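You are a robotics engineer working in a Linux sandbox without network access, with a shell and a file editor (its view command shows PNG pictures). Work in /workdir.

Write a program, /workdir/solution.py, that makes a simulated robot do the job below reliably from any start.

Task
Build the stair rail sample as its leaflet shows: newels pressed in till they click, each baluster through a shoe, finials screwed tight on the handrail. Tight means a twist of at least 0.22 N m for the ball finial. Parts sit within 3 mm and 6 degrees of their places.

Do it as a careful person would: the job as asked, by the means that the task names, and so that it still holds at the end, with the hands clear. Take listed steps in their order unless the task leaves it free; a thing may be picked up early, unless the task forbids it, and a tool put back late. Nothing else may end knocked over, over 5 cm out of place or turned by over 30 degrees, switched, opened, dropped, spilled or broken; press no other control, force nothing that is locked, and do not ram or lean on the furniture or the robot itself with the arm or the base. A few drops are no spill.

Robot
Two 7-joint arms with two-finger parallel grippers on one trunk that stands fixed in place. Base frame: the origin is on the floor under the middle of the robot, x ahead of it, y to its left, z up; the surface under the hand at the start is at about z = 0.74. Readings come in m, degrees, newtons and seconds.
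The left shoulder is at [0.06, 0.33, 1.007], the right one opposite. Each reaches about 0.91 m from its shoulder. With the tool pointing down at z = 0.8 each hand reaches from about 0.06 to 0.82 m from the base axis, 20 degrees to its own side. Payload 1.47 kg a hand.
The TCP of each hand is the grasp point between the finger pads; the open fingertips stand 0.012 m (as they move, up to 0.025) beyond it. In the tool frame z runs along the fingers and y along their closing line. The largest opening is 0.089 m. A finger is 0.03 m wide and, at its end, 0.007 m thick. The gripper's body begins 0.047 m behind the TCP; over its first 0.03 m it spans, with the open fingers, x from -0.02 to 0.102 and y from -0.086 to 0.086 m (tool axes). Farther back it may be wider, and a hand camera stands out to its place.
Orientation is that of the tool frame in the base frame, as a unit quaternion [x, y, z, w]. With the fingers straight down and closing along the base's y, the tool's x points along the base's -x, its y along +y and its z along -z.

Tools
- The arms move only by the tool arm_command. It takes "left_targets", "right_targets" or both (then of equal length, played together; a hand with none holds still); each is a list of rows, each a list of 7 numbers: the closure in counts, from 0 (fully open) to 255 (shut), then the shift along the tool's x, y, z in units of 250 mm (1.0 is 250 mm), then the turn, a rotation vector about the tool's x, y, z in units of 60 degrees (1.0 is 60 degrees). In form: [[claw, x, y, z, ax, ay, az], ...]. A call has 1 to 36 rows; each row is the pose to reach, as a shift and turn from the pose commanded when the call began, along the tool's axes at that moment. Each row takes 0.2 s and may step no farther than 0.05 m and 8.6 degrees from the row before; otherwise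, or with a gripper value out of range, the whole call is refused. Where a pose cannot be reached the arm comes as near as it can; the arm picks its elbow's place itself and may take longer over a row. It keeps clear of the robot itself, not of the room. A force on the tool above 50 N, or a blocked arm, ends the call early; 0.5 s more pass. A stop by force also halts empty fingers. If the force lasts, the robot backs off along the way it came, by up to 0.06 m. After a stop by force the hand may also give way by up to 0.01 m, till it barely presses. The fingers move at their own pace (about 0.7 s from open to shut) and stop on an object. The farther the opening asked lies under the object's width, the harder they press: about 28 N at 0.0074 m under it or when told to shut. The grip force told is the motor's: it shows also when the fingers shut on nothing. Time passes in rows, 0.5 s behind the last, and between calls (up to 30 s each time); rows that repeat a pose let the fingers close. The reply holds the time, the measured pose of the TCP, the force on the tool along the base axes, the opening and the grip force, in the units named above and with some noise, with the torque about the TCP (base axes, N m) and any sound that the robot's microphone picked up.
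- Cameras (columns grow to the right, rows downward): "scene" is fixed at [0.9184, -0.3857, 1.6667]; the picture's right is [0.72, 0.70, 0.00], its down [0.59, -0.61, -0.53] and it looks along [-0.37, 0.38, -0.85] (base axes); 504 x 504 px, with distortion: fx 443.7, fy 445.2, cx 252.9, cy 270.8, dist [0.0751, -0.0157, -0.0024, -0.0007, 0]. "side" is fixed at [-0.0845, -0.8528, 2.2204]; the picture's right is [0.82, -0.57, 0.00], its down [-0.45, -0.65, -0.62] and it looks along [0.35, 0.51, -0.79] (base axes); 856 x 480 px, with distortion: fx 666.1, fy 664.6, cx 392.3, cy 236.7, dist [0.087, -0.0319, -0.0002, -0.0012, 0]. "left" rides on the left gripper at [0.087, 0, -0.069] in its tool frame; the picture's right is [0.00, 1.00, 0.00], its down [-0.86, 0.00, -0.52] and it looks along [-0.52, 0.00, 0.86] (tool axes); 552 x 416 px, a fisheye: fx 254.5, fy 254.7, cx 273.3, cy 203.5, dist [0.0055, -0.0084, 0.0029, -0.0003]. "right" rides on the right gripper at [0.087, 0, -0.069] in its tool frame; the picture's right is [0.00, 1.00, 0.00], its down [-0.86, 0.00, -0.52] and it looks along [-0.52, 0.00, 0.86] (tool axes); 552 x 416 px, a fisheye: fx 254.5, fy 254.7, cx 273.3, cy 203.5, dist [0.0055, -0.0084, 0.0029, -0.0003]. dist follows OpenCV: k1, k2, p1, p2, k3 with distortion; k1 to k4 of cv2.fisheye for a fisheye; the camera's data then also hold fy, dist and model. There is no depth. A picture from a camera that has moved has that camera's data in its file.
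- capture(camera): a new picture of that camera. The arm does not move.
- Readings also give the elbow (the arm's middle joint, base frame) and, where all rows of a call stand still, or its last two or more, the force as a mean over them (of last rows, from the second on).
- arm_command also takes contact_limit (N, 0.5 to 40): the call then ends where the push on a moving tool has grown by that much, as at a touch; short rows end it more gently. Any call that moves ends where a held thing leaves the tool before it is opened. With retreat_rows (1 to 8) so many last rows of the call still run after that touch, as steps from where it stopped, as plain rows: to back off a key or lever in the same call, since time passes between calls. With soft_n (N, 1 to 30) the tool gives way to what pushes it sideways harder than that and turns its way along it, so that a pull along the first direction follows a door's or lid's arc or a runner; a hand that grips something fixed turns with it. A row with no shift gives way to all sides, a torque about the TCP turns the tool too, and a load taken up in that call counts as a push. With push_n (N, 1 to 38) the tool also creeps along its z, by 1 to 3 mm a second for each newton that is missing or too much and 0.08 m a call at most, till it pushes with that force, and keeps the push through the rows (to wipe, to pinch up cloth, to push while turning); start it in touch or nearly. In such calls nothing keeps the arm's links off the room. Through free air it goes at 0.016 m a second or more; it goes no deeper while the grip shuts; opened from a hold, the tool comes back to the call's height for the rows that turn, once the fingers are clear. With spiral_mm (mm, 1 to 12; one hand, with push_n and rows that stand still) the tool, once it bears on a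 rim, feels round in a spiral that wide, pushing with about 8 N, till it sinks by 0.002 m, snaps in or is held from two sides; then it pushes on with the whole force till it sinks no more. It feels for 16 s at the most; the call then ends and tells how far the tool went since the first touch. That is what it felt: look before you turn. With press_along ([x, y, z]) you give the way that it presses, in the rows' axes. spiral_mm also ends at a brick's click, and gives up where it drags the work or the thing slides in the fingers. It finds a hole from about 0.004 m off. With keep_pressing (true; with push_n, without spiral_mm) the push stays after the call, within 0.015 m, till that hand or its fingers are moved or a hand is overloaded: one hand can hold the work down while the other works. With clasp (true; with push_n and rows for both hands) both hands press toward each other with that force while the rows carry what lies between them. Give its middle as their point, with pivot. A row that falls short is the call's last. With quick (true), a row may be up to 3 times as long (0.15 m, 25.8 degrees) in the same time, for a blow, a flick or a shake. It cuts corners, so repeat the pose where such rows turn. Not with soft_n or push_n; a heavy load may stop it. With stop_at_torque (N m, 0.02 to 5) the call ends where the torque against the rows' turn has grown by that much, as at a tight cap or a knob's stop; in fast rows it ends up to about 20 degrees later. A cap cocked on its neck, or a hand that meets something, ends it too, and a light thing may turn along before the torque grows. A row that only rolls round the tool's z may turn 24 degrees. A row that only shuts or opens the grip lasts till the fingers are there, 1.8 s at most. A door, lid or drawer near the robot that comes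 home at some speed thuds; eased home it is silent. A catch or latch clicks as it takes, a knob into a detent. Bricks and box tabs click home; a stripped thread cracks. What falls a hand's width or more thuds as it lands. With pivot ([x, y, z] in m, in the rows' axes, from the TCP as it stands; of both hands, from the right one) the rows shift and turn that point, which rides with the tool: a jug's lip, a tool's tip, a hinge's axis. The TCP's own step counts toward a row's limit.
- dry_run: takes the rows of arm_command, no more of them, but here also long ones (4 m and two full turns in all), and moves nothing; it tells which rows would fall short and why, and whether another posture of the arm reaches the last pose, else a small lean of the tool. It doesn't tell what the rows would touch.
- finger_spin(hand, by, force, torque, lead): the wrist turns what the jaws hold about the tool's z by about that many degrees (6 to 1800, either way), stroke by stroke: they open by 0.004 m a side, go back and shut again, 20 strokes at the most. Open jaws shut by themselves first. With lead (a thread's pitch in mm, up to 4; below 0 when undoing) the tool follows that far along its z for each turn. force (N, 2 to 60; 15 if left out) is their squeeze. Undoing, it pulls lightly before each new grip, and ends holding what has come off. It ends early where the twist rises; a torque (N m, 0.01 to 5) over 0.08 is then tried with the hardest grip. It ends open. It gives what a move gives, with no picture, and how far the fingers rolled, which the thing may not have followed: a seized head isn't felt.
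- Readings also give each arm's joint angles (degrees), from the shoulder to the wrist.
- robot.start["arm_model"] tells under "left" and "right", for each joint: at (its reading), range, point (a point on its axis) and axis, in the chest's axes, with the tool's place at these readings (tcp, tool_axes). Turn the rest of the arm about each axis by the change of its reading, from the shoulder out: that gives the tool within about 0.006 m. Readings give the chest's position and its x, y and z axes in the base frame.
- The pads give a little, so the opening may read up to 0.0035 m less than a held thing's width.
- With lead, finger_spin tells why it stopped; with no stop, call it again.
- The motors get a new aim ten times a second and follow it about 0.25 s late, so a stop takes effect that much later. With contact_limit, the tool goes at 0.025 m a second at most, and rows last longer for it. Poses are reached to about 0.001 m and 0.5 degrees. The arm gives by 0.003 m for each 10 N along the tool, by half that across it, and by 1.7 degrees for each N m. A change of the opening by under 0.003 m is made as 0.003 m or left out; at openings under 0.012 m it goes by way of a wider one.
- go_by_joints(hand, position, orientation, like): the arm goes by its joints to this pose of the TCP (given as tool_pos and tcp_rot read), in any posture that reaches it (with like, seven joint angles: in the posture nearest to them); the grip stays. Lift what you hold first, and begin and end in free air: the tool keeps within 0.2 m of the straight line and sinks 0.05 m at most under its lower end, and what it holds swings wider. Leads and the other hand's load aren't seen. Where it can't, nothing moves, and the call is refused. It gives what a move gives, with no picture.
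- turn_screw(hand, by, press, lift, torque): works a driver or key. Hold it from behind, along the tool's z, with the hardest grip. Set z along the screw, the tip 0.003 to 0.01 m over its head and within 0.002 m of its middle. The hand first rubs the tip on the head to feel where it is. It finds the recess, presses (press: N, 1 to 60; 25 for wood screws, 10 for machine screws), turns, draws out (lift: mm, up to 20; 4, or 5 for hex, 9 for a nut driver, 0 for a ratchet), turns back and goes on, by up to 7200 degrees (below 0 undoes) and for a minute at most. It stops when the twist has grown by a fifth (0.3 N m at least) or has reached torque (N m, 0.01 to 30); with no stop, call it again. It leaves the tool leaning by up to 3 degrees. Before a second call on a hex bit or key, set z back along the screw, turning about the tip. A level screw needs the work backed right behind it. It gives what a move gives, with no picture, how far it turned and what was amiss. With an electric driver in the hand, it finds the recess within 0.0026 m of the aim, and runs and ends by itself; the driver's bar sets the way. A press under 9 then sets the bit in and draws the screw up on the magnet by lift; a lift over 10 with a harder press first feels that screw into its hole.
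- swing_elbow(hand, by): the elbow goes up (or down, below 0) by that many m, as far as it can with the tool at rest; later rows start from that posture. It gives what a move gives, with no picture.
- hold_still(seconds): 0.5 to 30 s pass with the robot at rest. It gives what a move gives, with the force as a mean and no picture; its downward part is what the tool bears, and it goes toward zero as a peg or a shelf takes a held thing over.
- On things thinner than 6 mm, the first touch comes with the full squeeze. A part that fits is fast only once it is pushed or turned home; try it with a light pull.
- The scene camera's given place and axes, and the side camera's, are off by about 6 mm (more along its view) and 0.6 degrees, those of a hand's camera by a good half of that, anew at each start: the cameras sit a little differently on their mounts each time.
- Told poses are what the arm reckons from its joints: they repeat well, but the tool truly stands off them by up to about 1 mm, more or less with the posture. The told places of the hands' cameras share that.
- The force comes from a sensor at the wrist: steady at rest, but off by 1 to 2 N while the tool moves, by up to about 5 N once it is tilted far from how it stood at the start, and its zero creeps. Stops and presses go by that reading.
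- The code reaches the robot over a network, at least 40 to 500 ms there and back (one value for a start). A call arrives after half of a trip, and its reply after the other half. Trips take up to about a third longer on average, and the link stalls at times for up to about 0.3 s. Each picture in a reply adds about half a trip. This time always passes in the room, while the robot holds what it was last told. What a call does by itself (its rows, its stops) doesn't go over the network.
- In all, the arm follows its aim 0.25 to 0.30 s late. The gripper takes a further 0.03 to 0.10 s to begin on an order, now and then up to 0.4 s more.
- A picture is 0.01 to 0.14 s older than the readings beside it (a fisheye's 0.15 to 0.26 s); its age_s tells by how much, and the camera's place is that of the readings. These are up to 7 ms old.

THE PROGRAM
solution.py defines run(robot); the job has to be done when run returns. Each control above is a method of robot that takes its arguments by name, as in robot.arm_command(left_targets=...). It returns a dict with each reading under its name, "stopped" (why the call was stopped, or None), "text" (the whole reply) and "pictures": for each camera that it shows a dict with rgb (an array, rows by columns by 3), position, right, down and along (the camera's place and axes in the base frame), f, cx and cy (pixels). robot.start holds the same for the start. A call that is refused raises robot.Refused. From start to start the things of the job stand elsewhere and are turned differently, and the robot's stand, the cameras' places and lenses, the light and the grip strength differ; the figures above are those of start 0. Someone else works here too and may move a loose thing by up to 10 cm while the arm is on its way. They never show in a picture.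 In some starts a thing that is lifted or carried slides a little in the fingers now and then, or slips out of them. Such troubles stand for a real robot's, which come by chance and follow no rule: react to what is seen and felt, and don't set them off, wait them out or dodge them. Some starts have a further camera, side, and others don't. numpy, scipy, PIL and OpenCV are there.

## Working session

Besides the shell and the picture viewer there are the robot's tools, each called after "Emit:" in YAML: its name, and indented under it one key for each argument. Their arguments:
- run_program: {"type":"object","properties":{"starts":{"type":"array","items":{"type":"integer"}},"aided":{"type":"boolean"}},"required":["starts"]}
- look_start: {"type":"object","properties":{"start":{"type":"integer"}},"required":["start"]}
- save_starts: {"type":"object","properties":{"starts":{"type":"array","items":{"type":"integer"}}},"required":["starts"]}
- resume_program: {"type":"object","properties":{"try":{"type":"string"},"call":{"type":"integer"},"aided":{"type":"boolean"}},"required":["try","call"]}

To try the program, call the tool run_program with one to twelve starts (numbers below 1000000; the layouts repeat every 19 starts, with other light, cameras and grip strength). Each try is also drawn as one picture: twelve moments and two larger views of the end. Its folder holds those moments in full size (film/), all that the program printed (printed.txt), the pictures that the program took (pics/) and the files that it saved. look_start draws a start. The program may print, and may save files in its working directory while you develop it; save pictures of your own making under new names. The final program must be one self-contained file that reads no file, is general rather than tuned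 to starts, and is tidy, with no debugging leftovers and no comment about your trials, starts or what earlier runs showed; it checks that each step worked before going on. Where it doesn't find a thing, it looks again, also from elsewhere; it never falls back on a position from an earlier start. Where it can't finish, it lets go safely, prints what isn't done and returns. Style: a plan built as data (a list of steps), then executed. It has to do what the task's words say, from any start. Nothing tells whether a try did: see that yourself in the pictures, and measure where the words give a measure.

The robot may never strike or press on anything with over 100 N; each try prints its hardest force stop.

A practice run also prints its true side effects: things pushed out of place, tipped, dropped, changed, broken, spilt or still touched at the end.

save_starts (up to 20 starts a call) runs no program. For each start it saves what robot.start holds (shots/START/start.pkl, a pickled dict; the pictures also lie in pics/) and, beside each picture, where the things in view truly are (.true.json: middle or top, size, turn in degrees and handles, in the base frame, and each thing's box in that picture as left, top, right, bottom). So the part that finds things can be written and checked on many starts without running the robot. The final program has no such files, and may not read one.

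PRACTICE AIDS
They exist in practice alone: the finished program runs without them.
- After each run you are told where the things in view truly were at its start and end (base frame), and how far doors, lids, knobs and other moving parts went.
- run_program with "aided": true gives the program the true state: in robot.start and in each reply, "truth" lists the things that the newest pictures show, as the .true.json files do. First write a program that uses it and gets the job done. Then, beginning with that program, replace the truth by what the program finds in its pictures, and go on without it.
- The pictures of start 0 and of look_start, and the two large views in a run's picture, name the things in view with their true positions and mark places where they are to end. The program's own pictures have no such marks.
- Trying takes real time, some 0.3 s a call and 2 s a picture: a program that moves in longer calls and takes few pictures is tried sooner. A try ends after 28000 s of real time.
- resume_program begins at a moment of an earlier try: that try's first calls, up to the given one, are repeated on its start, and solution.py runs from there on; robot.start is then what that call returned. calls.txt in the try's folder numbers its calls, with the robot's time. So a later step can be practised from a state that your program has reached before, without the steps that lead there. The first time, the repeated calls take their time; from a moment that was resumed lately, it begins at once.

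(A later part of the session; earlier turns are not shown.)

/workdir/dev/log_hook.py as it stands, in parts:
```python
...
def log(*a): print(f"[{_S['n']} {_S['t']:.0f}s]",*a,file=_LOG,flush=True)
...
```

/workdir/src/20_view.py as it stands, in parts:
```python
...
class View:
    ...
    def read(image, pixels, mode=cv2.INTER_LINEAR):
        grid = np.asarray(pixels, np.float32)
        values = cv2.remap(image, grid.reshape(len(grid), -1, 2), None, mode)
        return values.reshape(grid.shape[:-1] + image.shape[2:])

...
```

View /workdir/start0/pics/000_scene.png

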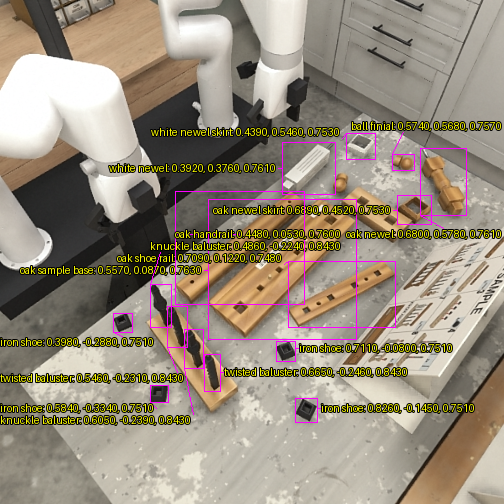

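```bash
cd /workdir; grep -h -A1 -B1 REFUSED runs/011_start*/log.txt | cut -c1-330 | head -60
```

```text
[260 530s] arm l 3r c255 d[-14.59   0.29 -20.25] a0.0  p [388.  426.8 800.3] F [0.0, 0.9, -2.3] w 0.042  left joints allow a turn about the tool's z of: [210.0, -140.0]
[260 530s] REFUSED go_by_joints it found no way there; nothing moved
[261 538s] arm l 36r c255 d[-243.39  153.05  -59.1 ] a176.7  p [555.2 274.6 987.9] F [-0.2, 0.8, -2.8] w 0.042  left joints allow a turn about the tool's z of: [60.0, -290.0]
--
[303 620s] go_ l dJ1 J[ -8  15   4 111  45  12  32]  p [ 723.7  387.3 1002.1] F [0.5, 1.2, -2.7] w 0.042 
[303 620s] REFUSED go_by_joints it found no way there; nothing moved
[304 629s] arm l 36r c255 d[-292.12   60.     31.32] a49.6  p [ 727.    87.5 1009.4] F [1.3, 1.0, -2.4] w 0.042  left joints allow a turn about the tool's z of: [360.0, -300.0]
--
[284 627s] go_ l dJ0 J[  0  11  -2 111  41  41 104]  p [661.3 278.3 978. ] F [-0.8, 0.2, -2.6] M [-0.04, -0.16, 0.05] w 0.042 
[284 627s] REFUSED go_by_joints it found no way there; nothing moved
[285 636s] arm l 36r c255 d[-154.11 -159.77   40.83] a168.0  p [ 649.1   60.5 1031.6] F [-0.5, 0.5, -2.7] w 0.042  left joints allow a turn about the tool's z of: [190.0, -190.0]
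--
[378 768s] go_ l dJ1 J[  11   36    9   85   90   -8 -109]  p [805.1 198.8 978.5] F [-0.7, 0.6, -0.8] w 0.0592 
[378 768s] REFUSED go_by_joints it found no way there; nothing moved
[379 776s] arm l 36r c255 d[  87.86  312.25 -181.06] a27.1  p [ 579.7  -84.2 1061.3] F [-0.4, 1.1, -0.6] M [-0.07, -0.05, -0.16] w 0.0588  left joints allow a turn about the tool's z of: [80.0, -270.0]
--
[194 306s] go_ l dJ0 J[  12   16  -16  115 -131  -36  -28]  p [542.9 216.5 901. ] F [-0.2, -1.2, -0.3] w 0.0345 
[194 306s] REFUSED go_by_joints it found no way there; nothing moved
[195 314s] arm l 36r c255 d[  26.28 -203.93  166.91] a70.8  p [612.5 -30.8 839.6] F [-1.4, 0.6, -0.6] M [-0.1, -0.16, 0.14] w 0.0345  left joints allow a turn about the tool's z of: [250.0, -150.0]
--
[155 335s] == put_down right
[155 335s] REFUSED go_by_joints it found no way there; nothing moved
[156 344s] arm r 36r c255 d[ 114.58   80.98 -172.13] a29.7  p [445.2 249.2 991.4] F [1.2, -1.3, -0.9] M [0.17, 0.04, 0.22] w 0.0344  right joints allow a turn about the tool's z of: [230.0, -230.0]
--
[155 248s] go_ l dJ1 J[-42  14   3 139 -87 -39  37]  p [523.9 428.1 887.5] F [0.8, 0.2, 0.5] M [0.02, 0.16, -0.07] w 0.0346 
[155 248s] REFUSED go_by_joints it found no way there; nothing moved
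[156 254s] arm l 27r c255 d[ -58.25 -204.52  -19.34] a75.4  p [544.  637.3 856.5] F [0.4, 0.3, 0.6] w 0.0346  left joints allow a turn about the tool's z of: [240.0, -200.0]
--
[385 690s] go_ l dJ0 J[-27  36  -1  95  45  65  56]  p [627.  472.8 834.9] F [0.7, 0.8, 0.4] w 0.0589 
[385 690s] REFUSED go_by_joints it found no way there; nothing moved
[386 698s] arm l 36r c255 d[-315.88  -68.25  169.16] a166.6  p [678.1 118.3 910.1] F [0.6, 0.4, 0.7] w 0.0589  left joints allow a turn about the tool's z of: [160.0, -220.0]
--
[143 304s] go_ r dJ0 J[ 55  34   6 101  56  25  92]  p [362.1 272.1 838.4] F [0.0, -0.1, -0.3] w 0.0344 
[143 304s] REFUSED go_by_joints it found no way there; nothing moved
[144 312s] arm r 36r c255 d[ 61.83  12.46 -46.8 ] a122.7  p [362.7 193.8 837.7] F [0.1, 0.3, -0.2] w 0.0344  right joints allow a turn about the tool's z of: [280.0, -340.0]
--
[121 197s] go_ l dJ3 J[ -6  17   7 134 -53  -7 -99]  p [602.4 236.6 840.4] F [0.0, -0.3, -0.3] w 0.034 
[121 197s] REFUSED go_by_joints it found no way there; nothing moved
[122 205s] arm l 36r c255 d[  16.32 -176.52   39.04] a64.7  p [671.4  71.1 866.2] F [-0.1, -0.7, -0.5] w 0.034  left joints allow a turn about the tool's z of: [160.0, -360.0]
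```

```bash
cd /workdir; cat dev/x_pinch.py; cat dev/x5.py; cat dev/x2.py; cat dev/stats.py; cat dev/rv.py; cat dev/t_find.py
```

```text
def _truth_pose(hand,near):
    hand.look();T=[t for t in _S['truth'] if t['name']=='iron shoe'];t=min(T,key=lambda t:np.linalg.norm(np.array(t['centre'])[:2]-near[:2]))
    return np.array(t['centre']),t['yaw'],t['tilt']
def _run(robot):
    shop=Workshop(robot);shop.survey(None);hand=shop.hands[1];shop.park(shop.hands[0])
    shoe=max(shop.named('shoe'),key=lambda p:gaps(*placed(p.pose,p.shape.boxes),room_of(shop.without(p))[0][8:][None][0:1][0:1][0][:0] if 0 else joined(placed(o.pose,o.shape.boxes) for o in shop.without(p)),0.2).min()-abs(p.pose[0,3]-0.68)/3)
    c=shoe.middle;shop.parts=shop.without(shoe);hand.open_to(0.054)
    shop.travel(hand,shop.stop_at(hand,[tool_pose(c+(0,0,0.12),180)]))
    c,yaw,_=_truth_pose(hand,c)
    for lean,delta,low,off in TRIALS:
        if tool_pose((0,0,0),180,lean)[0,2]<0: lean=-lean
        y=min((yaw+s*delta+90*k for k in range(-4,8) for s in (1,-1)),key=lambda y:abs(y-170))
        T=tool_pose((0,0,0),y,lean);tip=finger_tip(0.04)
        corner=min((carry(T,(x,0,tip)) for x in ((-.015,.015) if lean else (0,))),key=lambda p:p[2])
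        T=shift(*(np.array([c[0],c[1],TABLE+low*MM])-corner+off*MM*unit(T[:3,2]*[1,1,0])))@T
        try:
            shop.travel(hand,shop.stop_at(hand,[shift(z=0.04)@T],0.0))
        except Exception as e: print('skip',lean,delta,e);continue
        hand.move(T,0.004,contact_limit=8);hand.open_to(0);w0=hand.opening
        hand.move(shift(z=0.04)@T,0.01);w1=hand.opening
        hand.play([shift(y=0.03,z=0.04)@T,shift(z=0.04)@T]*2);hand.wait(3);w2=hand.opening
        c2,yaw2,tilt2=_truth_pose(hand,c)
        hand.move(T,0.004,contact_limit=5);hand.open_to(0.054);hand.move(shift(z=0.04)@T,0.01)
        c3,yaw3,tilt3=_truth_pose(hand,c)
        print(f'lean {lean} delta {delta} low {low} off {off}: w {w0*1000:.1f} {w1*1000:.1f} {w2*1000:.1f} held dz {(c2[2]-c[2])*1000:.0f} dyaw {yaw2-yaw:.0f} tilt {tilt2} after {np.round((c3-c)*1000)} tilt {tilt3}',flush=True)
        c,yaw=c3,yaw3
        if tilt3>20: break
_n=None
def run(robot):
    global TRIALS
    k=int(abs(robot.start['left_tool_pos'][0])*1e4)%1
    key=str(np.round(robot.start['pictures']['scene']['position'],3).tolist())+str(robot.start['left_tool_pos']);s=CACHE[key][0]
    TRIALS={0:[(45,15,2,0),(45,30,2,0),(45,45,2,0),(45,22,2,0),(45,8,2,0)],
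            1:[(45,15,8,0),(45,30,8,0),(45,45,8,0),(45,0,8,0),(45,30,12,0)],
            4:[(60,15,2,0),(60,30,2,0),(60,45,2,0),(60,30,2,-6),(60,45,2,-6)],
            13:[(25,15,2,0),(25,30,2,0),(0,15,2,0),(0,30,2,0),(45,38,2,-5)]}[s]
    try: _run(_Robot(robot))
    except Exception as e: print(traceback.format_exc())
import sys;sys.path.insert(0,'/workdir/dev')
from x2 import *
def state(run,s,n):
    d=pickle.load(open(f'/workdir/runs/{run:03d}_start{s}/v{n:04d}.pkl','rb'));P=[]
    for name,pose,seat,held in d['parts']:
        p=Part(name,SH[name],pose);p.seat=seat;P.append(p)
    base=[p for p in P if p.name=='base'][0]
    for p in P:
        if p.seat is not None: p.place=min((pl for pl in PLACES if pl.name==p.name),key=lambda pl:abs(pl.x-p.seat[0,3]*1000))
    return P
def brute(shop,p):
    H=HANDLING[p.shape];others=shop.without(p);around=room_of(others);h=shop.hands[1]
    groups=[g for g in H.groups if abs(g.width-.032)<1e-4];out=[]
    for dy in range(0,360,15):
        pose=p.pose@turn('z',dy);firsts=np.array([pose@g.tools[0] for g in groups]);J,S=h.chain.postures(firsts)
        for g,j,s in zip(groups,J,S):
            if np.isinf(s): continue
            T=pose@g.tools;f,b=hand_gaps(T,0.05,around);ok=f>0.0014
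            if not ok.any(): continue
            k=np.argmax(np.where(ok,b,-1));jj,a=h.chain.solve(T[k],j,limits=Chain.EASY)
            out.append((min(b[k],h.link_gaps(jj,around)[0]),dy,(dy+45)%90-45,round(yaw_of(T[k])),lean(T[k]),b[k].round(4),h.link_gaps(jj,around)[0].round(4),a[0],np.degrees(jj[0]).round()))
    for o in sorted(out,key=lambda o:-o[0])[:12]: print(*o[1:])
if __name__=='__main__':
  ims=[]
  for r,shop in (fake_shop(3,state(11,3,214)),fake_shop(8)):
    ims.append(top(shop)[:,500:]);p=max(shop.named('shoe'),key=lambda p:p.pose[0,3]);print(p.pose[:3,3],shop.named('leaflet')[0].pose.round(3)[:2]);brute(shop,p)
  cv2.imwrite('v/a.png',np.hstack(ims))
import sys;sys.path.insert(0,'/workdir/dev')
from t_route import *
def top(shop,extra=(),name='v/a.png'):
    im=np.full((900,1300,3),255,np.uint8);P=lambda p:np.stack([650-p[...,1]*900,950-p[...,0]*900],-1).astype(np.int32)
    for p in shop.parts:
        for T,h in zip(*placed(p.pose,p.shape.boxes)):
            c=carry(T,np.array(list(itertools.product((-1,1),repeat=3)))*h);cv2.polylines(im,[cv2.convexHull(P(c))],True,(0,0,0),1)
        cv2.putText(im,p.name,tuple(P(p.middle).tolist()),0,.4,(0,0,255),1)
    for h in shop.hands: cv2.circle(im,tuple(P(h.chain.shoulder).tolist()),8,(255,0,0),-1)
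    if shop.ground is not None: cv2.polylines(im,[P(shop.ground[:,0])],True,(0,200,0),1)
    return im
if __name__=='__main__':
  ims=[]
  for n,x in ((0,.82),(8,.85)):
    r,shop=fake_shop(n);shop.mark_ground();ims.append(top(shop)[:,500:])
    for p in shop.named('shoe'):
        if p.pose[0,3]<x: continue
        here=Site(p.shape,p.pose,shop.without(p));h=shop.hands[1];R=here.reach(h)
        for key in R:
            tools=here.tools(key);op=0.042
            j,a=h.chain.solve(tools,np.tile(R[key][0],(len(tools),1)),limits=Chain.EASY)
            f,b=hand_gaps(tools,op,here.close);lg=h.link_gaps(j,here.around)
            ok=f>0.0014
            if ok.any(): print(n,key,lean(tools[0]),np.degrees(j[0]).round(),'body',b[ok].max().round(4),'link',lg[ok].max().round(4))
  cv2.imwrite('v/a.png',np.hstack(ims))
# stats.py run : per part, figures from the logs
import sys,glob,re,collections,numpy as np
np.set_printoptions(suppress=True,linewidth=220,precision=2)
D=collections.defaultdict(lambda:collections.defaultdict(list))
for run in sys.argv[2:]:
  for f in sorted(glob.glob(f'/workdir/runs/{int(run):03d}_start*/log.txt')):
    s=f.split('start')[1].split('/')[0];ctx=None;k=0;part=None
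    for l in open(f):
        m=re.match(r'\[(\d+) (\d+)s\] (.*)',l)
        if not m: continue
        n,t,r=m.groups()
        if r.startswith('=='):
            w=r.split();ctx=w[1];k=0
            if ctx=='take': part=' '.join(w[3:])
            if ctx=='lower': D['lower'][part].append([s,int(n),0])
            continue
        if ctx=='lower' and 'contact_limit' in r: D['lower'][part][-1][2]+=1
        if ctx=='take' and re.match(r'arm . 1r c255 d\[ ?-?0\. +-?0\. +-?0\.\]',r): D['width'][part].append((s,n,float(re.search(r' w ([\d.]+)',r)[1])*1000))
        m=re.match(r'\s*fit (.*?) moved \[(.*?)\] ([\d.]+)deg share ([\d.]+)/(\d+)(?: vs truth \[(.*?)\] yaw (\S+) tilt (\S+)/(\S+))?',r)
        if m:
            name=m[1];k+=1
            D[f'{ctx}{k if ctx!="search_for" else ""}'][name].append((s,n,float(m[4]),int(m[5]),np.array(m[2].split(),float),float(m[3]),None if m[6] is None else np.array(m[6].split(),float),m[7],m[8],m[9]))
what=sys.argv[1]
for name,L in D[what].items():
    if what=='width': print(name,sorted(round(x[2],1) for x in L));continue
    if what=='lower': print(name,len(L),[(s,n,c) for s,n,c in L if c>2]);continue
    sh=np.array([x[2] for x in L]);o=np.argsort(sh)
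    print(f'{name:17s} n{len(L)} share',np.percentile(sh,[0,10,50,100]),'edges',np.percentile([x[3] for x in L],[0,50]),'moved',np.percentile([np.linalg.norm(x[4]) for x in L],[50,90,100]),'deg',np.percentile([x[5] for x in L],[50,100]),'low',[f'{L[i][0]}:{L[i][1]}={sh[i]}' for i in o[:4]])
# views saved by log_hook
import sys;sys.path.insert(0,'/workdir/dev')
from dr import *
SH={n:x for n,x,_ in KIT}
def rv(run,s,n):
    d=pickle.load(open(f'/workdir/runs/{run:03d}_start{s}/v{n:04d}.pkl','rb'));pic=dict(d['pic']);pic['rgb']=cv2.imdecode(pic['rgb'],1)
    v=View(pic,d['tool'],d['opening'],d['mount'],d['colour']);v.d=d;v.parts=[];v.held=None
    for name,pose,seat,held in d['parts']:
        p=Part(name,SH[name],pose);p.seat=seat;v.parts.append(p)
        if held: v.held=p
    return v
def nums(run,s): return sorted(int(f[-8:-4]) for f in glob.glob(f'/workdir/runs/{run:03d}_start{s}/v0*.pkl')+glob.glob(f'/workdir/runs/{run:03d}_start{s}/v1*.pkl'))
def over(v,parts=None,scale=2,box=None,gam=0.6,dots=True):
    im=cv2.resize((255*(np.clip(v.rgb[...,::-1],0,255)/255)**gam).astype(np.uint8),None,fx=scale,fy=scale,interpolation=cv2.INTER_CUBIC)
    for p in (v.parts if parts is None else parts) if dots else []:
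        o=Outline(p.shape,p.pose,v,[q for q in v.parts if q is not p],3)
        for q,k in zip(o.pixels,o.kind if o.count else []): cv2.circle(im,tuple(np.round(((q+.5)*scale-.5)*4).astype(int)),4,COL[k],-1,cv2.LINE_AA,2)
    if box: x0,y0,x1,y1=[int(k*scale) for k in box];im=im[y0:y1,x0:x1]
    return im
if __name__=='__main__':
    # rv.py scale box|- dots run:start:n ...
    sc=float(sys.argv[1]);box=None if sys.argv[2]=='-' else tuple(map(int,sys.argv[2].split(',')));ims=[]
    for a in sys.argv[4:]:
        v=rv(*map(int,a.split(':')))
        for dots in {'0':[False],'1':[True],'2':[False,True]}[sys.argv[3]]:
            im=np.ascontiguousarray(over(v,None,sc,box,dots=dots));cv2.putText(im,a,(3,14),0,0.5,(0,0,255),1);ims.append(im)
    sheet(ims,max(1,min(len(ims),1900//ims[0].shape[1])))
import sys;sys.path.insert(0,'/workdir/dev');sys.path.insert(0,'/workdir')
from dr import *
import S
os.chdir('/workdir')
from tr import truth
ORDER=KIT
TN={'base':'oak sample base','handrail':'oak handrail','shoe rail':'oak shoe rail','oak skirt':'oak newel skirt','white skirt':'white newel skirt','finial':'ball finial','shoe':'iron shoe'}
def yaw_part(p): return np.degrees(np.arctan2(p[1,0],p[0,0])) if abs(p[2,2])>.7 else np.degrees(np.arctan2(p[1,2],p[0,2]))
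if __name__=='__main__':
  orig=Search.candidates;log=[]
  def cand(self,shape,*a,**k):
    c=orig(self,shape,*a,**k);n=[n for nm,s,n in KIT if s is shape][0];sc=[x[0] for x in c]+[0]*5
    far=[x[0] for x in c[n:] if all(np.linalg.norm(carry(x[1],shape.middle)-carry(y[1],shape.middle))>0.02 for y in c[:n])]+[0]
    log.append(f"{sc[n-1]*100:.0f}/{sc[n]*100:.0f}/{far[0]*100:.0f}".ljust(8));return c
  Search.candidates=cand
  for s in map(int,sys.argv[1:]):
    vs,cal=survey(s);T=truth(s);known=[];t0=time.time();log.clear()
    find_kit(vs,known);bad=[]
    for t in T:
        e=min([np.linalg.norm(p.middle-t['centre']) for p in known if TN.get(p.name,p.name)==t['name']]+[1])
        if e>0.0035: bad.append((t['name'],round(e*1000)))
    print(f'{s:2d}',len(known),*log,bad,round(time.time()-t0),flush=True)
    pickle.dump([(p.name,p.pose) for p in known],open(f'sv/found{s}.pkl','wb'))
```

```bash
cd /workdir; export OMP_NUM_THREADS=1; for w in inspect1 inspect2 take1 take2 take3 take4; do echo "-- $w"; python3 dev/stats.py $w 11 | cut -c1-200; done; cat runs/012_start*/printed.txt | cut -c1-200 | head -40
```

```text
-- inspect1
shoe rail         n12 share [0.6  0.62 0.68 0.73] edges [290.  291.5] moved [1.2  1.58 1.82] deg [0.1 0.2] low ['15:21=0.6', '9:21=0.62', '3:21=0.63', '14:62=0.65']
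shoe              n47 share [0.44 0.59 0.73 0.84] edges [42. 58.] moved [0.87 1.28 1.63] deg [0.1 0.3] low ['15:64=0.44', '15:85=0.5', '0:107=0.55', '9:87=0.55']
twisted baluster  n20 share [0.23 0.32 0.42 0.53] edges [67. 90.] moved [0.68 0.9  1.19] deg [0.1 0.5] low ['9:171=0.23', '15:247=0.27', '1:168=0.33', '15:185=0.35']
knuckle baluster  n20 share [0.16 0.2  0.39 0.52] edges [73.  97.5] moved [0.51 0.82 0.95] deg [0.1 0.3] low ['10:189=0.16', '15:227=0.2', '7:239=0.2', '14:266=0.29']
white newel       n18 share [0.46 0.49 0.58 0.74] edges [252.  277.5] moved [1.14 1.91 2.29] deg [0.2 0.8] low ['2:307=0.46', '2:294=0.49', '9:272=0.49', '7:298=0.52']
oak newel         n18 share [0.31 0.37 0.46 0.59] edges [265.  323.5] moved [1.16 2.35 2.76] deg [0.15 0.6 ] low ['9:313=0.31', '6:358=0.37', '15:328=0.37', '0:329=0.38']
white skirt       n9 share [0.68 0.69 0.72 0.76] edges [143. 145.] moved [1.15 1.38 1.56] deg [0.5 0.8] low ['9:339=0.68', '7:366=0.69', '2:375=0.69', '0:353=0.71']
oak skirt         n9 share [0.41 0.41 0.53 0.64] edges [144. 147.] moved [0.85 1.26 1.83] deg [0.2 0.9] low ['0:379=0.41', '6:405=0.41', '13:391=0.45', '1:357=0.51']
handrail          n8 share [0.65 0.68 0.72 0.77] edges [161.  167.5] moved [0.56 0.84 1.15] deg [0.15 0.3 ] low ['1:449=0.65', '2:435=0.7', '10:404=0.71', '0:419=0.71']
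finial            n16 share [0.4  0.49 0.57 0.68] edges [78.  91.5] moved [1.01 1.73 2.11] deg [0.  0.1] low ['9:429=0.4', '15:467=0.48', '0:444=0.51', '6:471=0.56']
-- inspect2
shoe rail         n12 share [0.62 0.63 0.68 0.74] edges [289.  291.5] moved [1.41 1.75 1.96] deg [0.5 3. ] low ['15:21=0.62', '3:21=0.63', '9:21=0.64', '14:62=0.65']
shoe              n47 share [0.64 0.72 0.82 0.9 ] edges [40. 43.] moved [1.64 3.31 5.51] deg [1.2 3.6] low ['0:107=0.64', '15:109=0.64', '6:87=0.66', '15:42=0.71']
twisted baluster  n20 share [0.23 0.32 0.48 0.61] edges [71. 91.] moved [5.42 8.25 9.11] deg [2.15 6.  ] low ['9:171=0.23', '15:247=0.29', '1:168=0.32', '13:181=0.33']
knuckle baluster  n20 share [0.2  0.27 0.38 0.52] edges [ 85. 103.] moved [ 4.53  6.56 11.28] deg [1.85 2.7 ] low ['7:239=0.2', '14:266=0.25', '15:227=0.27', '10:189=0.27']
white newel       n18 share [0.48 0.51 0.6  0.74] edges [250.  278.5] moved [1.44 2.71 3.73] deg [0.4 1.1] low ['2:307=0.48', '2:294=0.51', '9:272=0.51', '7:298=0.55']
oak newel         n18 share [0.33 0.38 0.46 0.61] edges [262.  322.5] moved [1.47 2.38 3.02] deg [0.3 1.6] low ['9:313=0.33', '6:358=0.38', '15:328=0.38', '0:329=0.39']
white skirt       n9 share [0.68 0.7  0.73 0.77] edges [139. 145.] moved [1.82 2.2  2.44] deg [1.2 3.5] low ['7:366=0.68', '9:339=0.7', '2:375=0.71', '0:353=0.72']
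oak skirt         n9 share [0.33 0.39 0.54 0.64] edges [136. 145.] moved [1.16 3.65 6.73] deg [1. 2.] low ['13:391=0.33', '0:379=0.41', '6:405=0.42', '1:357=0.51']
handrail          n8 share [0.68 0.69 0.73 0.81] edges [160. 169.] moved [1.93 5.86 7.21] deg [0.85 2.7 ] low ['2:435=0.68', '1:449=0.7', '10:404=0.71', '0:419=0.72']
finial            n16 share [0.41 0.51 0.58 0.69] edges [76. 92.] moved [1.7  2.22 2.7 ] deg [1.25 5.  ] low ['9:429=0.41', '15:467=0.5', '0:444=0.51', '6:471=0.53']
-- take1
shoe rail         n13 share [0.65 0.7  0.79 0.85] edges [290. 292.] moved [0.94 2.24 2.71] deg [0.1 0.2] low ['9:5=0.65', '3:5=0.69', '15:5=0.73', '10:5=0.74']
shoe              n50 share [0.76 0.8  0.87 0.92] edges [53. 59.] moved [0.65 1.66 3.03] deg [0.2 0.7] low ['15:47=0.76', '10:88=0.78', '9:71=0.78', '3:89=0.78']
finial            n42 share [0.   0.54 0.65 0.76] edges [79.  95.5] moved [1.21 3.16 5.34] deg [0.2 1.4] low ['7:129=0.0', '15:448=0.51', '2:440=0.53', '15:149=0.53']
oak skirt         n10 share [0.49 0.54 0.6  0.63] edges [161.  236.5] moved [1.57 2.38 3.8 ] deg [0.1 0.2] low ['6:386=0.49', '2:378=0.54', '7:369=0.57', '9:346=0.58']
twisted baluster  n20 share [0.32 0.36 0.39 0.59] edges [69. 95.] moved [0.62 1.53 2.07] deg [0.7 2.1] low ['15:231=0.32', '5:157=0.34', '6:204=0.36', '0:171=0.37']
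knuckle baluster  n32 share [0.15 0.15 0.4  0.55] edges [77.  95.5] moved [0.81 1.88 2.37] deg [0.35 1.1 ] low ['5:309=0.15', '5:338=0.15', '5:225=0.15', '5:251=0.15']
white newel       n10 share [0.38 0.4  0.56 0.79] edges [256. 418.] moved [1.42 2.06 2.26] deg [0.15 0.8 ] low ['0:254=0.38', '15:258=0.4', '6:288=0.48', '2:276=0.5']
oak newel         n9 share [0.39 0.45 0.5  0.53] edges [337. 368.] moved [1.32 2.41 3.15] deg [0.  0.3] low ['9:283=0.39', '10:258=0.46', '2:319=0.49', '0:296=0.49']
white skirt       n9 share [0.42 0.45 0.55 0.73] edges [181. 185.] moved [1.12 1.91 2.86] deg [0.3 1. ] low ['2:356=0.42', '15:333=0.46', '0:334=0.51', '7:347=0.51']
handrail          n15 share [0.6  0.68 0.78 0.82] edges [414. 464.] moved [1.44 2.2  3.07] deg [0.2 0.3] low ['2:419=0.6', '15:401=0.68', '13:412=0.69', '9:389=0.72']
-- take2
shoe rail         n12 share [0.58 0.58 0.71 0.8 ] edges [205. 218.] moved [0.67 0.76 0.77] deg [0.1 0.2] low ['3:10=0.58', '9:10=0.58', '10:10=0.59', '13:10=0.64']
shoe              n48 share [0.38 0.52 0.62 0.71] edges [ 80. 106.] moved [0.7  1.05 1.48] deg [0.2 0.7] low ['10:93=0.38', '0:96=0.46', '15:52=0.47', '1:95=0.51']
finial            n41 share [0.29 0.31 0.38 0.52] edges [ 72. 138.] moved [0.78 1.07 1.88] deg [0.3 1.1] low ['15:134=0.29', '10:441=0.3', '13:152=0.31', '1:135=0.31']
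oak skirt         n10 share [0.52 0.53 0.6  0.67] edges [ 64.  237.5] moved [0.94 1.46 1.81] deg [0.3 1.7] low ['6:391=0.52', '2:383=0.53', '0:156=0.54', '7:374=0.56']
twisted baluster  n20 share [0.22 0.28 0.33 0.42] edges [ 80. 110.] moved [0.6  0.91 1.04] deg [0.9 3. ] low ['0:176=0.22', '13:170=0.27', '1:157=0.28', '15:174=0.29']
knuckle baluster  n20 share [0.17 0.21 0.24 0.3 ] edges [ 70. 129.] moved [0.56 0.79 1.44] deg [0.4 1.5] low ['6:247=0.17', '1:195=0.18', '13:189=0.21', '1:176=0.21']
white newel       n10 share [0.39 0.42 0.52 0.69] edges [163. 349.] moved [0.71 1.64 2.41] deg [0.2 1.4] low ['0:259=0.39', '15:263=0.42', '6:293=0.46', '13:251=0.46']
oak newel         n9 share [0.31 0.31 0.36 0.53] edges [232. 336.] moved [0.71 1.42 2.1 ] deg [0.1 0.3] low ['10:263=0.31', '6:331=0.31', '2:324=0.33', '0:301=0.33']
white skirt       n9 share [0.22 0.25 0.6  0.69] edges [116. 145.] moved [1.02 1.44 1.6 ] deg [0.4 1.3] low ['15:338=0.22', '2:361=0.26', '9:325=0.43', '1:320=0.54']
handrail          n8 share [0.76 0.78 0.81 0.83] edges [85. 95.] moved [0.76 1.34 1.82] deg [0.1 0.1] low ['2:424=0.76', '6:432=0.79', '1:437=0.81', '10:391=0.81']
-- take3
shoe rail         n12 share [0.59 0.59 0.68 0.72] edges [206. 219.] moved [0.15 0.22 0.33] deg [0.1 0.2] low ['15:15=0.59', '9:15=0.59', '3:15=0.63', '0:15=0.66']
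shoe              n47 share [0.05 0.37 0.51 0.69] edges [ 77. 105.] moved [0.29 0.63 3.02] deg [0.2 1.5] low ['1:59=0.05', '15:79=0.31', '15:103=0.31', '15:36=0.33']
twisted baluster  n20 share [0.26 0.29 0.34 0.49] edges [ 91.  122.5] moved [0.44 1.05 1.62] deg [0.2 0.5] low ['0:180=0.26', '15:178=0.29', '9:164=0.29', '15:240=0.3']
knuckle baluster  n20 share [0.21 0.23 0.27 0.32] edges [105. 146.] moved [0.62 0.99 1.06] deg [0.2 0.5] low ['1:199=0.21', '9:207=0.21', '1:180=0.23', '13:194=0.24']
white newel       n9 share [0.54 0.56 0.64 0.69] edges [160. 354.] moved [0.18 0.5  1.36] deg [0.3 1. ] low ['9:253=0.54', '1:244=0.56', '2:286=0.58', '0:265=0.62']
oak newel         n9 share [0.26 0.27 0.4  0.55] edges [230. 330.] moved [0.34 0.95 1.07] deg [0.4 0.9] low ['6:338=0.26', '10:270=0.27', '2:331=0.35', '7:322=0.39']
white skirt       n9 share [0.62 0.64 0.71 0.76] edges [116. 145.] moved [0.27 0.38 0.67] deg [0.2 0.4] low ['2:366=0.62', '7:358=0.64', '10:331=0.65', '6:374=0.7']
oak skirt         n9 share [0.55 0.58 0.61 0.69] edges [118. 146.] moved [0.18 0.49 0.82] deg [0.6 0.9] low ['9:357=0.55', '10:353=0.59', '6:397=0.59', '2:390=0.6']
handrail          n8 share [0.73 0.76 0.78 0.82] edges [85. 95.] moved [0.08 0.14 0.19] deg [0.1 0.1] low ['10:398=0.73', '9:399=0.77', '2:429=0.77', '15:411=0.77']
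finial            n16 share [0.36 0.36 0.45 0.49] edges [137. 144.] moved [0.52 0.77 0.82] deg [0.1 0.3] low ['6:458=0.36', '15:458=0.36', '9:420=0.37', '2:450=0.39']
-- take4
shoe rail         n12 share [0.59 0.59 0.68 0.72] edges [206. 219.] moved [0.15 0.22 0.32] deg [0.1 0.3] low ['15:15=0.59', '9:15=0.59', '3:15=0.63', '0:15=0.66']
shoe              n47 share [0.32 0.4  0.52 0.74] edges [ 78. 105.] moved [0.57 1.86 6.89] deg [0.5 7.6] low ['15:103=0.32', '15:79=0.32', '6:81=0.35', '1:59=0.38']
twisted baluster  n20 share [0.27 0.3  0.33 0.52] edges [103. 145.] moved [ 8.24  9.33 10.84] deg [7.55 9.  ] low ['0:180=0.27', '1:161=0.3', '15:240=0.3', '15:178=0.3']
knuckle baluster  n20 share [0.13 0.17 0.25 0.36] edges [129.  156.5] moved [5.67 7.97 9.91] deg [ 5.6 10.4] low ['0:219=0.13', '7:232=0.13', '9:207=0.17', '15:220=0.18']
white newel       n9 share [0.55 0.56 0.64 0.69] edges [160. 354.] moved [0.25 1.33 1.77] deg [0.3 0.9] low ['9:253=0.55', '1:244=0.56', '2:286=0.56', '7:279=0.64']
oak newel         n9 share [0.26 0.28 0.4  0.55] edges [230. 320.] moved [0.37 1.31 2.6 ] deg [0.4 4.3] low ['6:338=0.26', '10:270=0.29', '2:331=0.35', '7:322=0.39']
white skirt       n9 share [0.62 0.64 0.71 0.75] edges [114. 145.] moved [0.31 0.96 1.52] deg [0.2 3.5] low ['2:366=0.62', '10:331=0.64', '7:358=0.64', '6:374=0.7']
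oak skirt         n9 share [0.57 0.59 0.61 0.69] edges [114. 146.] moved [0.36 1.31 2.75] deg [0.7 5.8] low ['9:357=0.57', '10:353=0.59', '6:397=0.59', '15:367=0.61']
handrail          n8 share [0.73 0.76 0.78 0.82] edges [85. 95.] moved [0.1  0.13 0.18] deg [0.1 0.2] low ['10:398=0.73', '9:399=0.77', '6:437=0.77', '2:429=0.77']
finial            n16 share [0.36 0.38 0.45 0.5 ] edges [134. 143.] moved [1.1  1.77 3.21] deg [0.55 1.6 ] low ['6:458=0.36', '9:420=0.37', '2:450=0.38', '15:458=0.38']
Traceback (most recent call last):
  File "solution.py", line 1967, in run
    try: _run(_Robot(robot))
         ~~~~^^^^^^^^^^^^^^^
  File "solution.py", line 1938, in _run
    shop.travel(hand,shop.stop_at(hand,[tool_pose(c+(0,0,0.12),180)]))
    ~~~~~~~~~~~^^^^^^^^^^^^^^^^^^^^^^^^^^^^^^^^^^^^^^^^^^^^^^^^^^^^^^^
  File "solution.py", line 1540, in travel
    hand.travel(stop, self.room_for(hand))
    ~~~~~~~~~~~^^^^^^^^^^^^^^^^^^^^^^^^^^^
  File "solution.py", line 1367, in travel
    corners = next((corners for corners in tries if corners is not None), None)
  File "solution.py", line 1367, in <genexpr>
    corners = next((corners for corners in tries if corners is not None), None)
                                           ^^^^^
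  File "solution.py", line 1365, in <genexpr>
    tries = (self.route(self.joints, stop.joints, self.opening, room, load, margin)
                                     ^^^^^^^^^^^
AttributeError: 'NoneType' object has no attribute 'joints'

Traceback (most recent call last):
  File "solution.py", line 1967, in run
    try: _run(_Robot(robot))
         ~~~~^^^^^^^^^^^^^^^
  File "solution.py", line 1938, in _run
    shop.travel(hand,shop.stop_at(hand,[tool_pose(c+(0,0,0.12),180)]))
    ~~~~~~~~~~~^^^^^^^^^^^^^^^^^^^^^^^^^^^^^^^^^^^^^^^^^^^^^^^^^^^^^^^
  File "solution.py", line 1540, in travel
    hand.travel(stop, self.room_for(hand))
    ~~~~~~~~~~~^^^^^^^^^^^^^^^^^^^^^^^^^^^
  File "solution.py", line 1367, in travel
    corners = next((corners for corners in tries if corners is not None), None)
  File "solution.py", line 1367, in <genexpr>
    corners = next((corners for corners in tries if corners is not None), None)
                                           ^^^^^
  File "solution.py", line 1365, in <genexpr>
    tries = (self.route(self.joints, stop.joints, self.opening, room, load, margin)
                                     ^^^^^^^^^^^
AttributeError: 'NoneType' object has no attribute 'joints'
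```

```bash
cd /workdir; n=$(grep -n "== screw" runs/011_start2/log.txt | head -1 | cut -d: -f1); sed -n "$((n-8)),$((n+10))p" runs/011_start2/log.txt | cut -c1-420; grep -h "####" runs/011_start*/log.txt | grep "w 45" | cut -c1-200
```

```text
[450 809s]    fit white newel moved [ 3.59 -0.74  0.  ] 0.4deg share 0.44/117 vs truth [ 0.92 -0.31 -0.5 ] yaw 0.0 tilt 0.0/0
[450 809s] == lower left
[451 810s] arm l 1r c255 d[ 1.44 -1.28  0.  ] a1.6  p [ 564.1  137.7 1062.7] F [0.5, 0.0, 0.2] w 0.0338  left joints allow a turn about the tool's z of: [200.0, -150.0]
[452 815s] arm l 27r c255 d[ 0.04  0.11 52.56] a0.0 {'contact_limit': 4} p [ 564.2  137.5 1026.6] F [0.2, 0.2, 0.5] w 0.0338 STOP stopped in row 21 (left hand): the force on the tool changed by as much as was asked; the commanded pose now lies on the row's line, as far along as the tool got left joints allow a turn about the tool's z of: [200.0, -150.0] stopped in row 21 (left hand): the force on the tool changed by 
[453 816s] arm l 2r c255 d[ 1.2  -0.01 -2.41] a0.0  p [ 565.   137.6 1029.5] F [0.5, 0.1, 0.0] w 0.0338  left joints allow a turn about the tool's z of: [200.0, -150.0]
[454 817s] arm l 10r c255 d[ 0.01  0.04 18.6 ] a0.0 {'contact_limit': 4} p [ 564.9  137.5 1027.3] F [-0.2, 0.3, 0.3] w 0.0338 STOP stopped in row 4 (left hand): the force on the tool changed by as much as was asked; the commanded pose now lies on the row's line, as far along as the tool got left joints allow a turn about the tool's z of: [200.0, -150.0] stopped in row 4 (left hand): the force on the tool changed by a
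[455 818s] arm l 2r c255 d[-2.4  -0.01 -2.5 ] a0.0  p [ 563.   137.9 1030.7] F [0.2, 0.2, 0.2] w 0.0338  left joints allow a turn about the tool's z of: [200.0, -150.0]
[456 820s] arm l 10r c255 d[ 0.01  0.04 19.3 ] a0.0 {'contact_limit': 4} p [ 563.3  137.1 1023.1] F [0.4, -0.1, 1.0] w 0.0338 STOP stopped in row 5 (left hand): the force on the tool changed by as much as was asked; the commanded pose now lies on the row's line, as far along as the tool got left joints allow a turn about the tool's z of: [200.0, -150.0] stopped in row 5 (left hand): the force on the tool changed by a
[456 820s] == screw left
[457 885s] fin l  {'by': 1800, 'torque': 0.3, 'lead': 1.25} p [ 563.8  137.  1020.7] F [0.3, 0.2, 0.6] M [-0.03, 0.03, -0.01] w 0.0509  fingers rolled: 1080.0 strokes: 7
[458 946s] fin l  {'by': 1800, 'torque': 0.3, 'lead': 1.25} p [ 563.7  137.  1019.2] F [0.4, 0.2, 0.3] M [-0.03, 0.06, -0.01] w 0.0509  fingers rolled: 900.0 strokes: 6
[459 980s] fin l  {'by': 1800, 'torque': 0.3, 'lead': 1.25} p [ 564.   137.2 1018.6] F [0.2, 0.0, 0.2] M [-0.01, 0.03, -0.01] w 0.0509 STOP the twist at the wrist rose to the torque asked for fingers rolled: 196.0 strokes: 4 stopped: the twist at the wrist rose to the torque asked for
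[460 981s] arm l 1r c126 d[0. 0. 0.] a0.0  p [ 563.9  137.2 1018.6] F [0.4, 0.0, 0.0] w 0.0448  left joints allow a turn about the tool's z of: [180.0, -180.0]
[461 984s] arm l 8r c126 d[ -0.   0. -70.] a0.0  p [ 564.2  137.3 1088.6] F [0.6, 0.2, 0.7] w 0.0448  left joints allow a turn about the tool's z of: [180.0, -180.0]
[463 985s] look l
[463 985s] == inspect finial
[463 985s]    fit finial moved [-2.02 -0.22  0.58] 0.0deg share 0.58/92 vs truth [-160.1   400.47  230.5 ] yaw 3.0 tilt 0.0/0
[463 985s]    fit finial moved [-2.17 -0.21  0.34] 1.1deg share 0.59/92 vs truth [-160.25  400.48  230.26] yaw 3.2 tilt 1.1/0
[463 985s] == build_in finial
[87 158s] #### direct_move shoe 102 shoe right lean 25 25 w 45/55 cost 5.2 from [ 825.46 -145.99  740.  ] to [569.14 -15.64 788.  ] 1s
```

```bash
cd /workdir; cat > /tmp/f.py <<'E'
import glob,re,numpy as np
for f in sorted(glob.glob('runs/011_start*/log.txt')):
    L=open(f).read().splitlines()
    for i,l in enumerate(L):
        if '== screw' in l:
            j=max(k for k in range(i) if '== lower' in L[k])
            z=lambda l:float(re.search(r' p \[(.*?)\]',l)[1].split()[2])
            d=float(re.search(r'd\[(.*?)\]',L[j+2])[1].split()[2])
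            goal=z(L[j+1])-d+4
            fin=[l for l in L[i:i+9] if '] fin ' in l]
            ins=[re.search(r'moved \[(.*?)\]',l)[1] for l in L[i:i+16] if 'fit finial' in l][:2]
            print(f[10:17],'pecks',(i-j-3)//2,'start',round(z(L[i-1])-goal,1),[round(z(l)-goal,1) for l in fin],[re.search(r'rolled: (\S+)',l)[1] for l in fin],ins)
E
python3 /tmp/f.py; grep -h "fit base" runs/011_start*/log.txt | sed -E 's/.*share ([0-9.]+)\/([0-9]+).*/\1 \2/' | sort -n | head -12 | tr '\n' ';'; echo;  grep -h "fit base" runs/011_start*/log.txt | wc -l
```

```text
tart0/l pecks 0 start 8.5 [5.2, 2.7, 2.7] ['1060.0', '900.0', '205.0'] ['-0.66  0.38  0.3 ', '-0.79  0.28  0.05']
tart0/l pecks 0 start 8.2 [6.0, 2.4, 2.1] ['1040.0', '890.0', '232.0'] ['0.2  0.02 0.33', ' 0.09 -0.04  0.13']
tart1/l pecks 0 start 8.4 [4.4, 2.5, 1.3] ['1060.0', '900.0', '193.0'] ['-0.6  -0.33  0.66', '-0.41 -0.38  1.03']
tart1/l pecks 0 start 8.6 [6.1, 3.4, 2.6] ['1030.0', '900.0', '232.0'] [' 0.97 -0.06  0.43', '1.19 0.03 0.94']
tart10/ pecks 2 start 9.0 [6.0, 3.6, 3.6] ['1070.0', '900.0', '189.0'] ['-1.54 -0.31  0.75', '-2.21 -0.22 -0.27']
tart10/ pecks 0 start 9.4 [5.9, 2.9, 2.1] ['1030.0', '900.0', '232.0'] ['0.71 0.06 0.64', '1.08 0.34 1.5 ']
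tart13/ pecks 1 start 9.2 [6.2, 3.5, 3.2] ['1070.0', '900.0', '183.0'] [' 1.14 -0.32  0.3 ', ' 1.27 -0.36  0.55']
tart13/ pecks 0 start 8.5 [4.6, 2.2, 1.9] ['1040.0', '900.0', '212.0'] ['0.13 0.55 0.65', '0.46 0.87 1.68']
tart15/ pecks 1 start 8.9 [5.9, 3.0, 2.6] ['1070.0', '900.0', '182.0'] ['1.64 0.28 0.3 ', '1.9  0.23 0.78']
tart15/ pecks 0 start 7.5 [4.9, 3.7, 2.7] ['1030.0', '900.0', '236.0'] ['0.25 0.57 0.1 ', '0.37 0.76 0.58']
tart2/l pecks 2 start 9.0 [6.6, 5.1, 4.5] ['1080.0', '900.0', '196.0'] ['-2.02 -0.22  0.58', '-2.17 -0.21  0.34']
tart2/l pecks 0 start 9.3 [5.6, 2.8, 2.9] ['1040.0', '900.0', '232.0'] [' 0.46 -0.22  0.94', '0.79 0.08 1.87']
tart6/l pecks 2 start 8.5 [5.1, 2.8, 2.8] ['1070.0', '900.0', '182.0'] ['-1.64 -0.01  0.53', '-1.92  0.01 -0.08']
tart6/l pecks 0 start 9.0 [6.3, 4.5, 3.7] ['1020.0', '900.0', '256.0'] ['-0.05  0.04  0.37', '-0.12  0.02  0.29']
tart9/l pecks 0 start 10.8 [9.1, 6.7, 5.4] ['1060.0', '900.0', '362.0'] [' 1.41  0.03 -0.48', ' 0.56 -0.27 -2.63']
tart9/l pecks 0 start 8.6 [5.7, 2.3, 2.5] ['1020.0', '900.0', '238.0'] ['0.03 0.38 0.4 ', '0.17 0.49 0.75']
0.52 225;0.52 286;0.52 549;0.53 174;0.53 247;0.54 229;0.54 250;0.54 289;0.55 248;0.55 531;0.56 179;0.57 181;
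194
```

```bash
cd /workdir; export OMP_NUM_THREADS=1; grep -h "####" runs/011_start*/log.txt | grep baluster | sed -E 's/.*(left|right) lean (\S+) (\S+).*/\2 \3/' | sort | uniq -c | sort -rn | head; python3 dev/rv.py 1.6 130,0,420,380 2 11:0:180 11:0:219 11:15:220; echo
```

```text
     24 0 0
     14 -25 -25
      4 10 10
      3 5 5
      3 -5 -5
      3 -10 -10
      1 15 15
```

View /workdir/v/a.png

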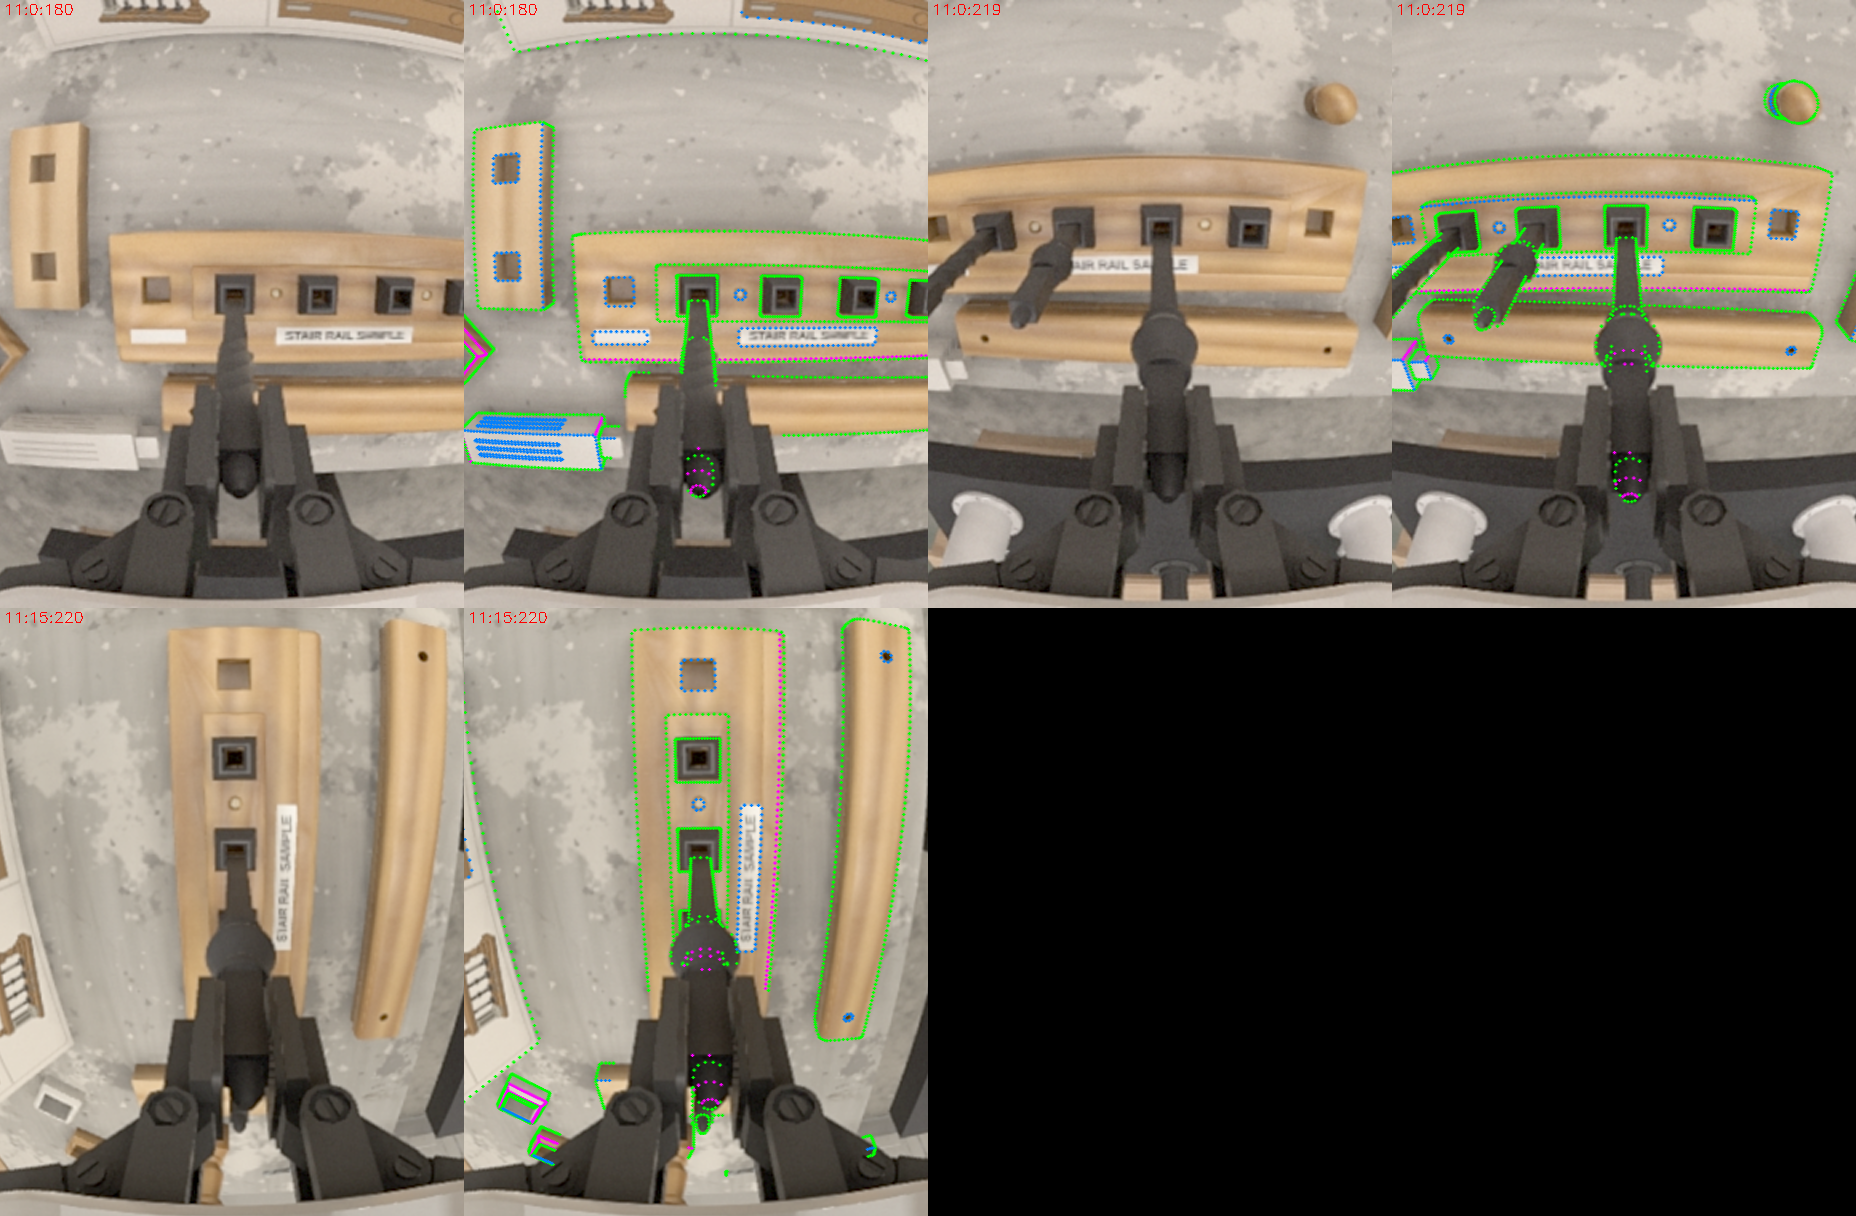

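```bash
cd /workdir; for f in runs/011_start*/log.txt; do grep -H -B4 "TROUBLE in take" $f | grep -v "\] look" | grep -v handrail | grep -v knuckle | sed -E 's/runs.011_//; s/.log.txt//; s/(left|right) joints allow.*//' | cut -c1-230; done | grep -B3 -E "TROUBLE" | head -50
```

```text
start14-[5 9s]    fit shoe rail moved [-0.76  0.8  -0.59] 0.2deg share 0.77/292 vs truth [-1.09  1.63 -0.79] yaw 0.2 tilt 0.0/0
start14-[6 10s] arm l 1r c94 d[0.19 0.57 0.95] a0.2  p [595.2 -32.4 836. ] F [0.0, 0.0, 0.0] w 0.056  
start14-[7 15s] arm l 18r c94 d[ 0.  0. 70.] a0.0 {'contact_limit': 8} p [598.3 -32.5 775.8] F [-0.9, 0.4, 2.0] w 0.056 STOP stopped in row 18 (left hand): the force on the tool changed by as much as was asked; the commanded pose 
start14:[7 15s] TROUBLE in take the shoe rail is not where it was
--
start2-[30 48s] arm r 18r c135 d[ 0.  0. 70.] a0.0 {'contact_limit': 8} p [ 682.2 -484.8  768.6] F [0.0, 0.0, 0.0] w 0.041  
start2-[31 49s] arm r 1r c255 d[0. 0. 0.] a0.0  p [ 682.3 -484.6  769.5] F [0.1, 0.0, -0.1] w 0.0  
start2-[32 50s] arm r 1r c135 d[0. 0. 0.] a0.0  p [ 682.2 -484.6  769.5] F [0.0, 0.1, -0.1] w 0.041  
start2:[32 50s] TROUBLE in take the shoe is not where it was
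--
start3-[91 143s] arm r 18r c135 d[-0.  0. 70.] a0.0 {'contact_limit': 8} p [ 798.9 -261.5  771.9] F [-0.3, 0.1, 0.3] w 0.042  
start3-[92 145s] arm r 1r c255 d[0. 0. 0.] a0.0  p [ 798.8 -261.4  771.9] F [-0.3, 0.0, 0.3] w 0.0  
start3-[93 146s] arm r 1r c135 d[0. 0. 0.] a0.0  p [ 798.8 -261.4  771.9] F [-0.4, 0.0, 0.3] w 0.0416  
start3:[93 146s] TROUBLE in take the shoe is not where it was
--
start7-[126 206s] go_ r dJ6 J[ -3   6   5 101   4  66  59]  p [ 601.  -294.  1036.8] F [-0.5, -0.6, 0.1] w 0.0448 
start7-[127 209s] go_ r dJ1 J[ 40  47  -1  75  12  42 150]  p [613.9 136.6 840.7] F [-0.1, -0.3, 0.5] w 0.0448 
start7-[129 210s]    fit finial moved [ 3.11 -0.65  0.12] 1.4deg share 0.00/104 vs truth [16.93 91.86  0.59] yaw -26.5 tilt 88.0/88
start7:[129 210s] TROUBLE in take the finial is not where it was
```

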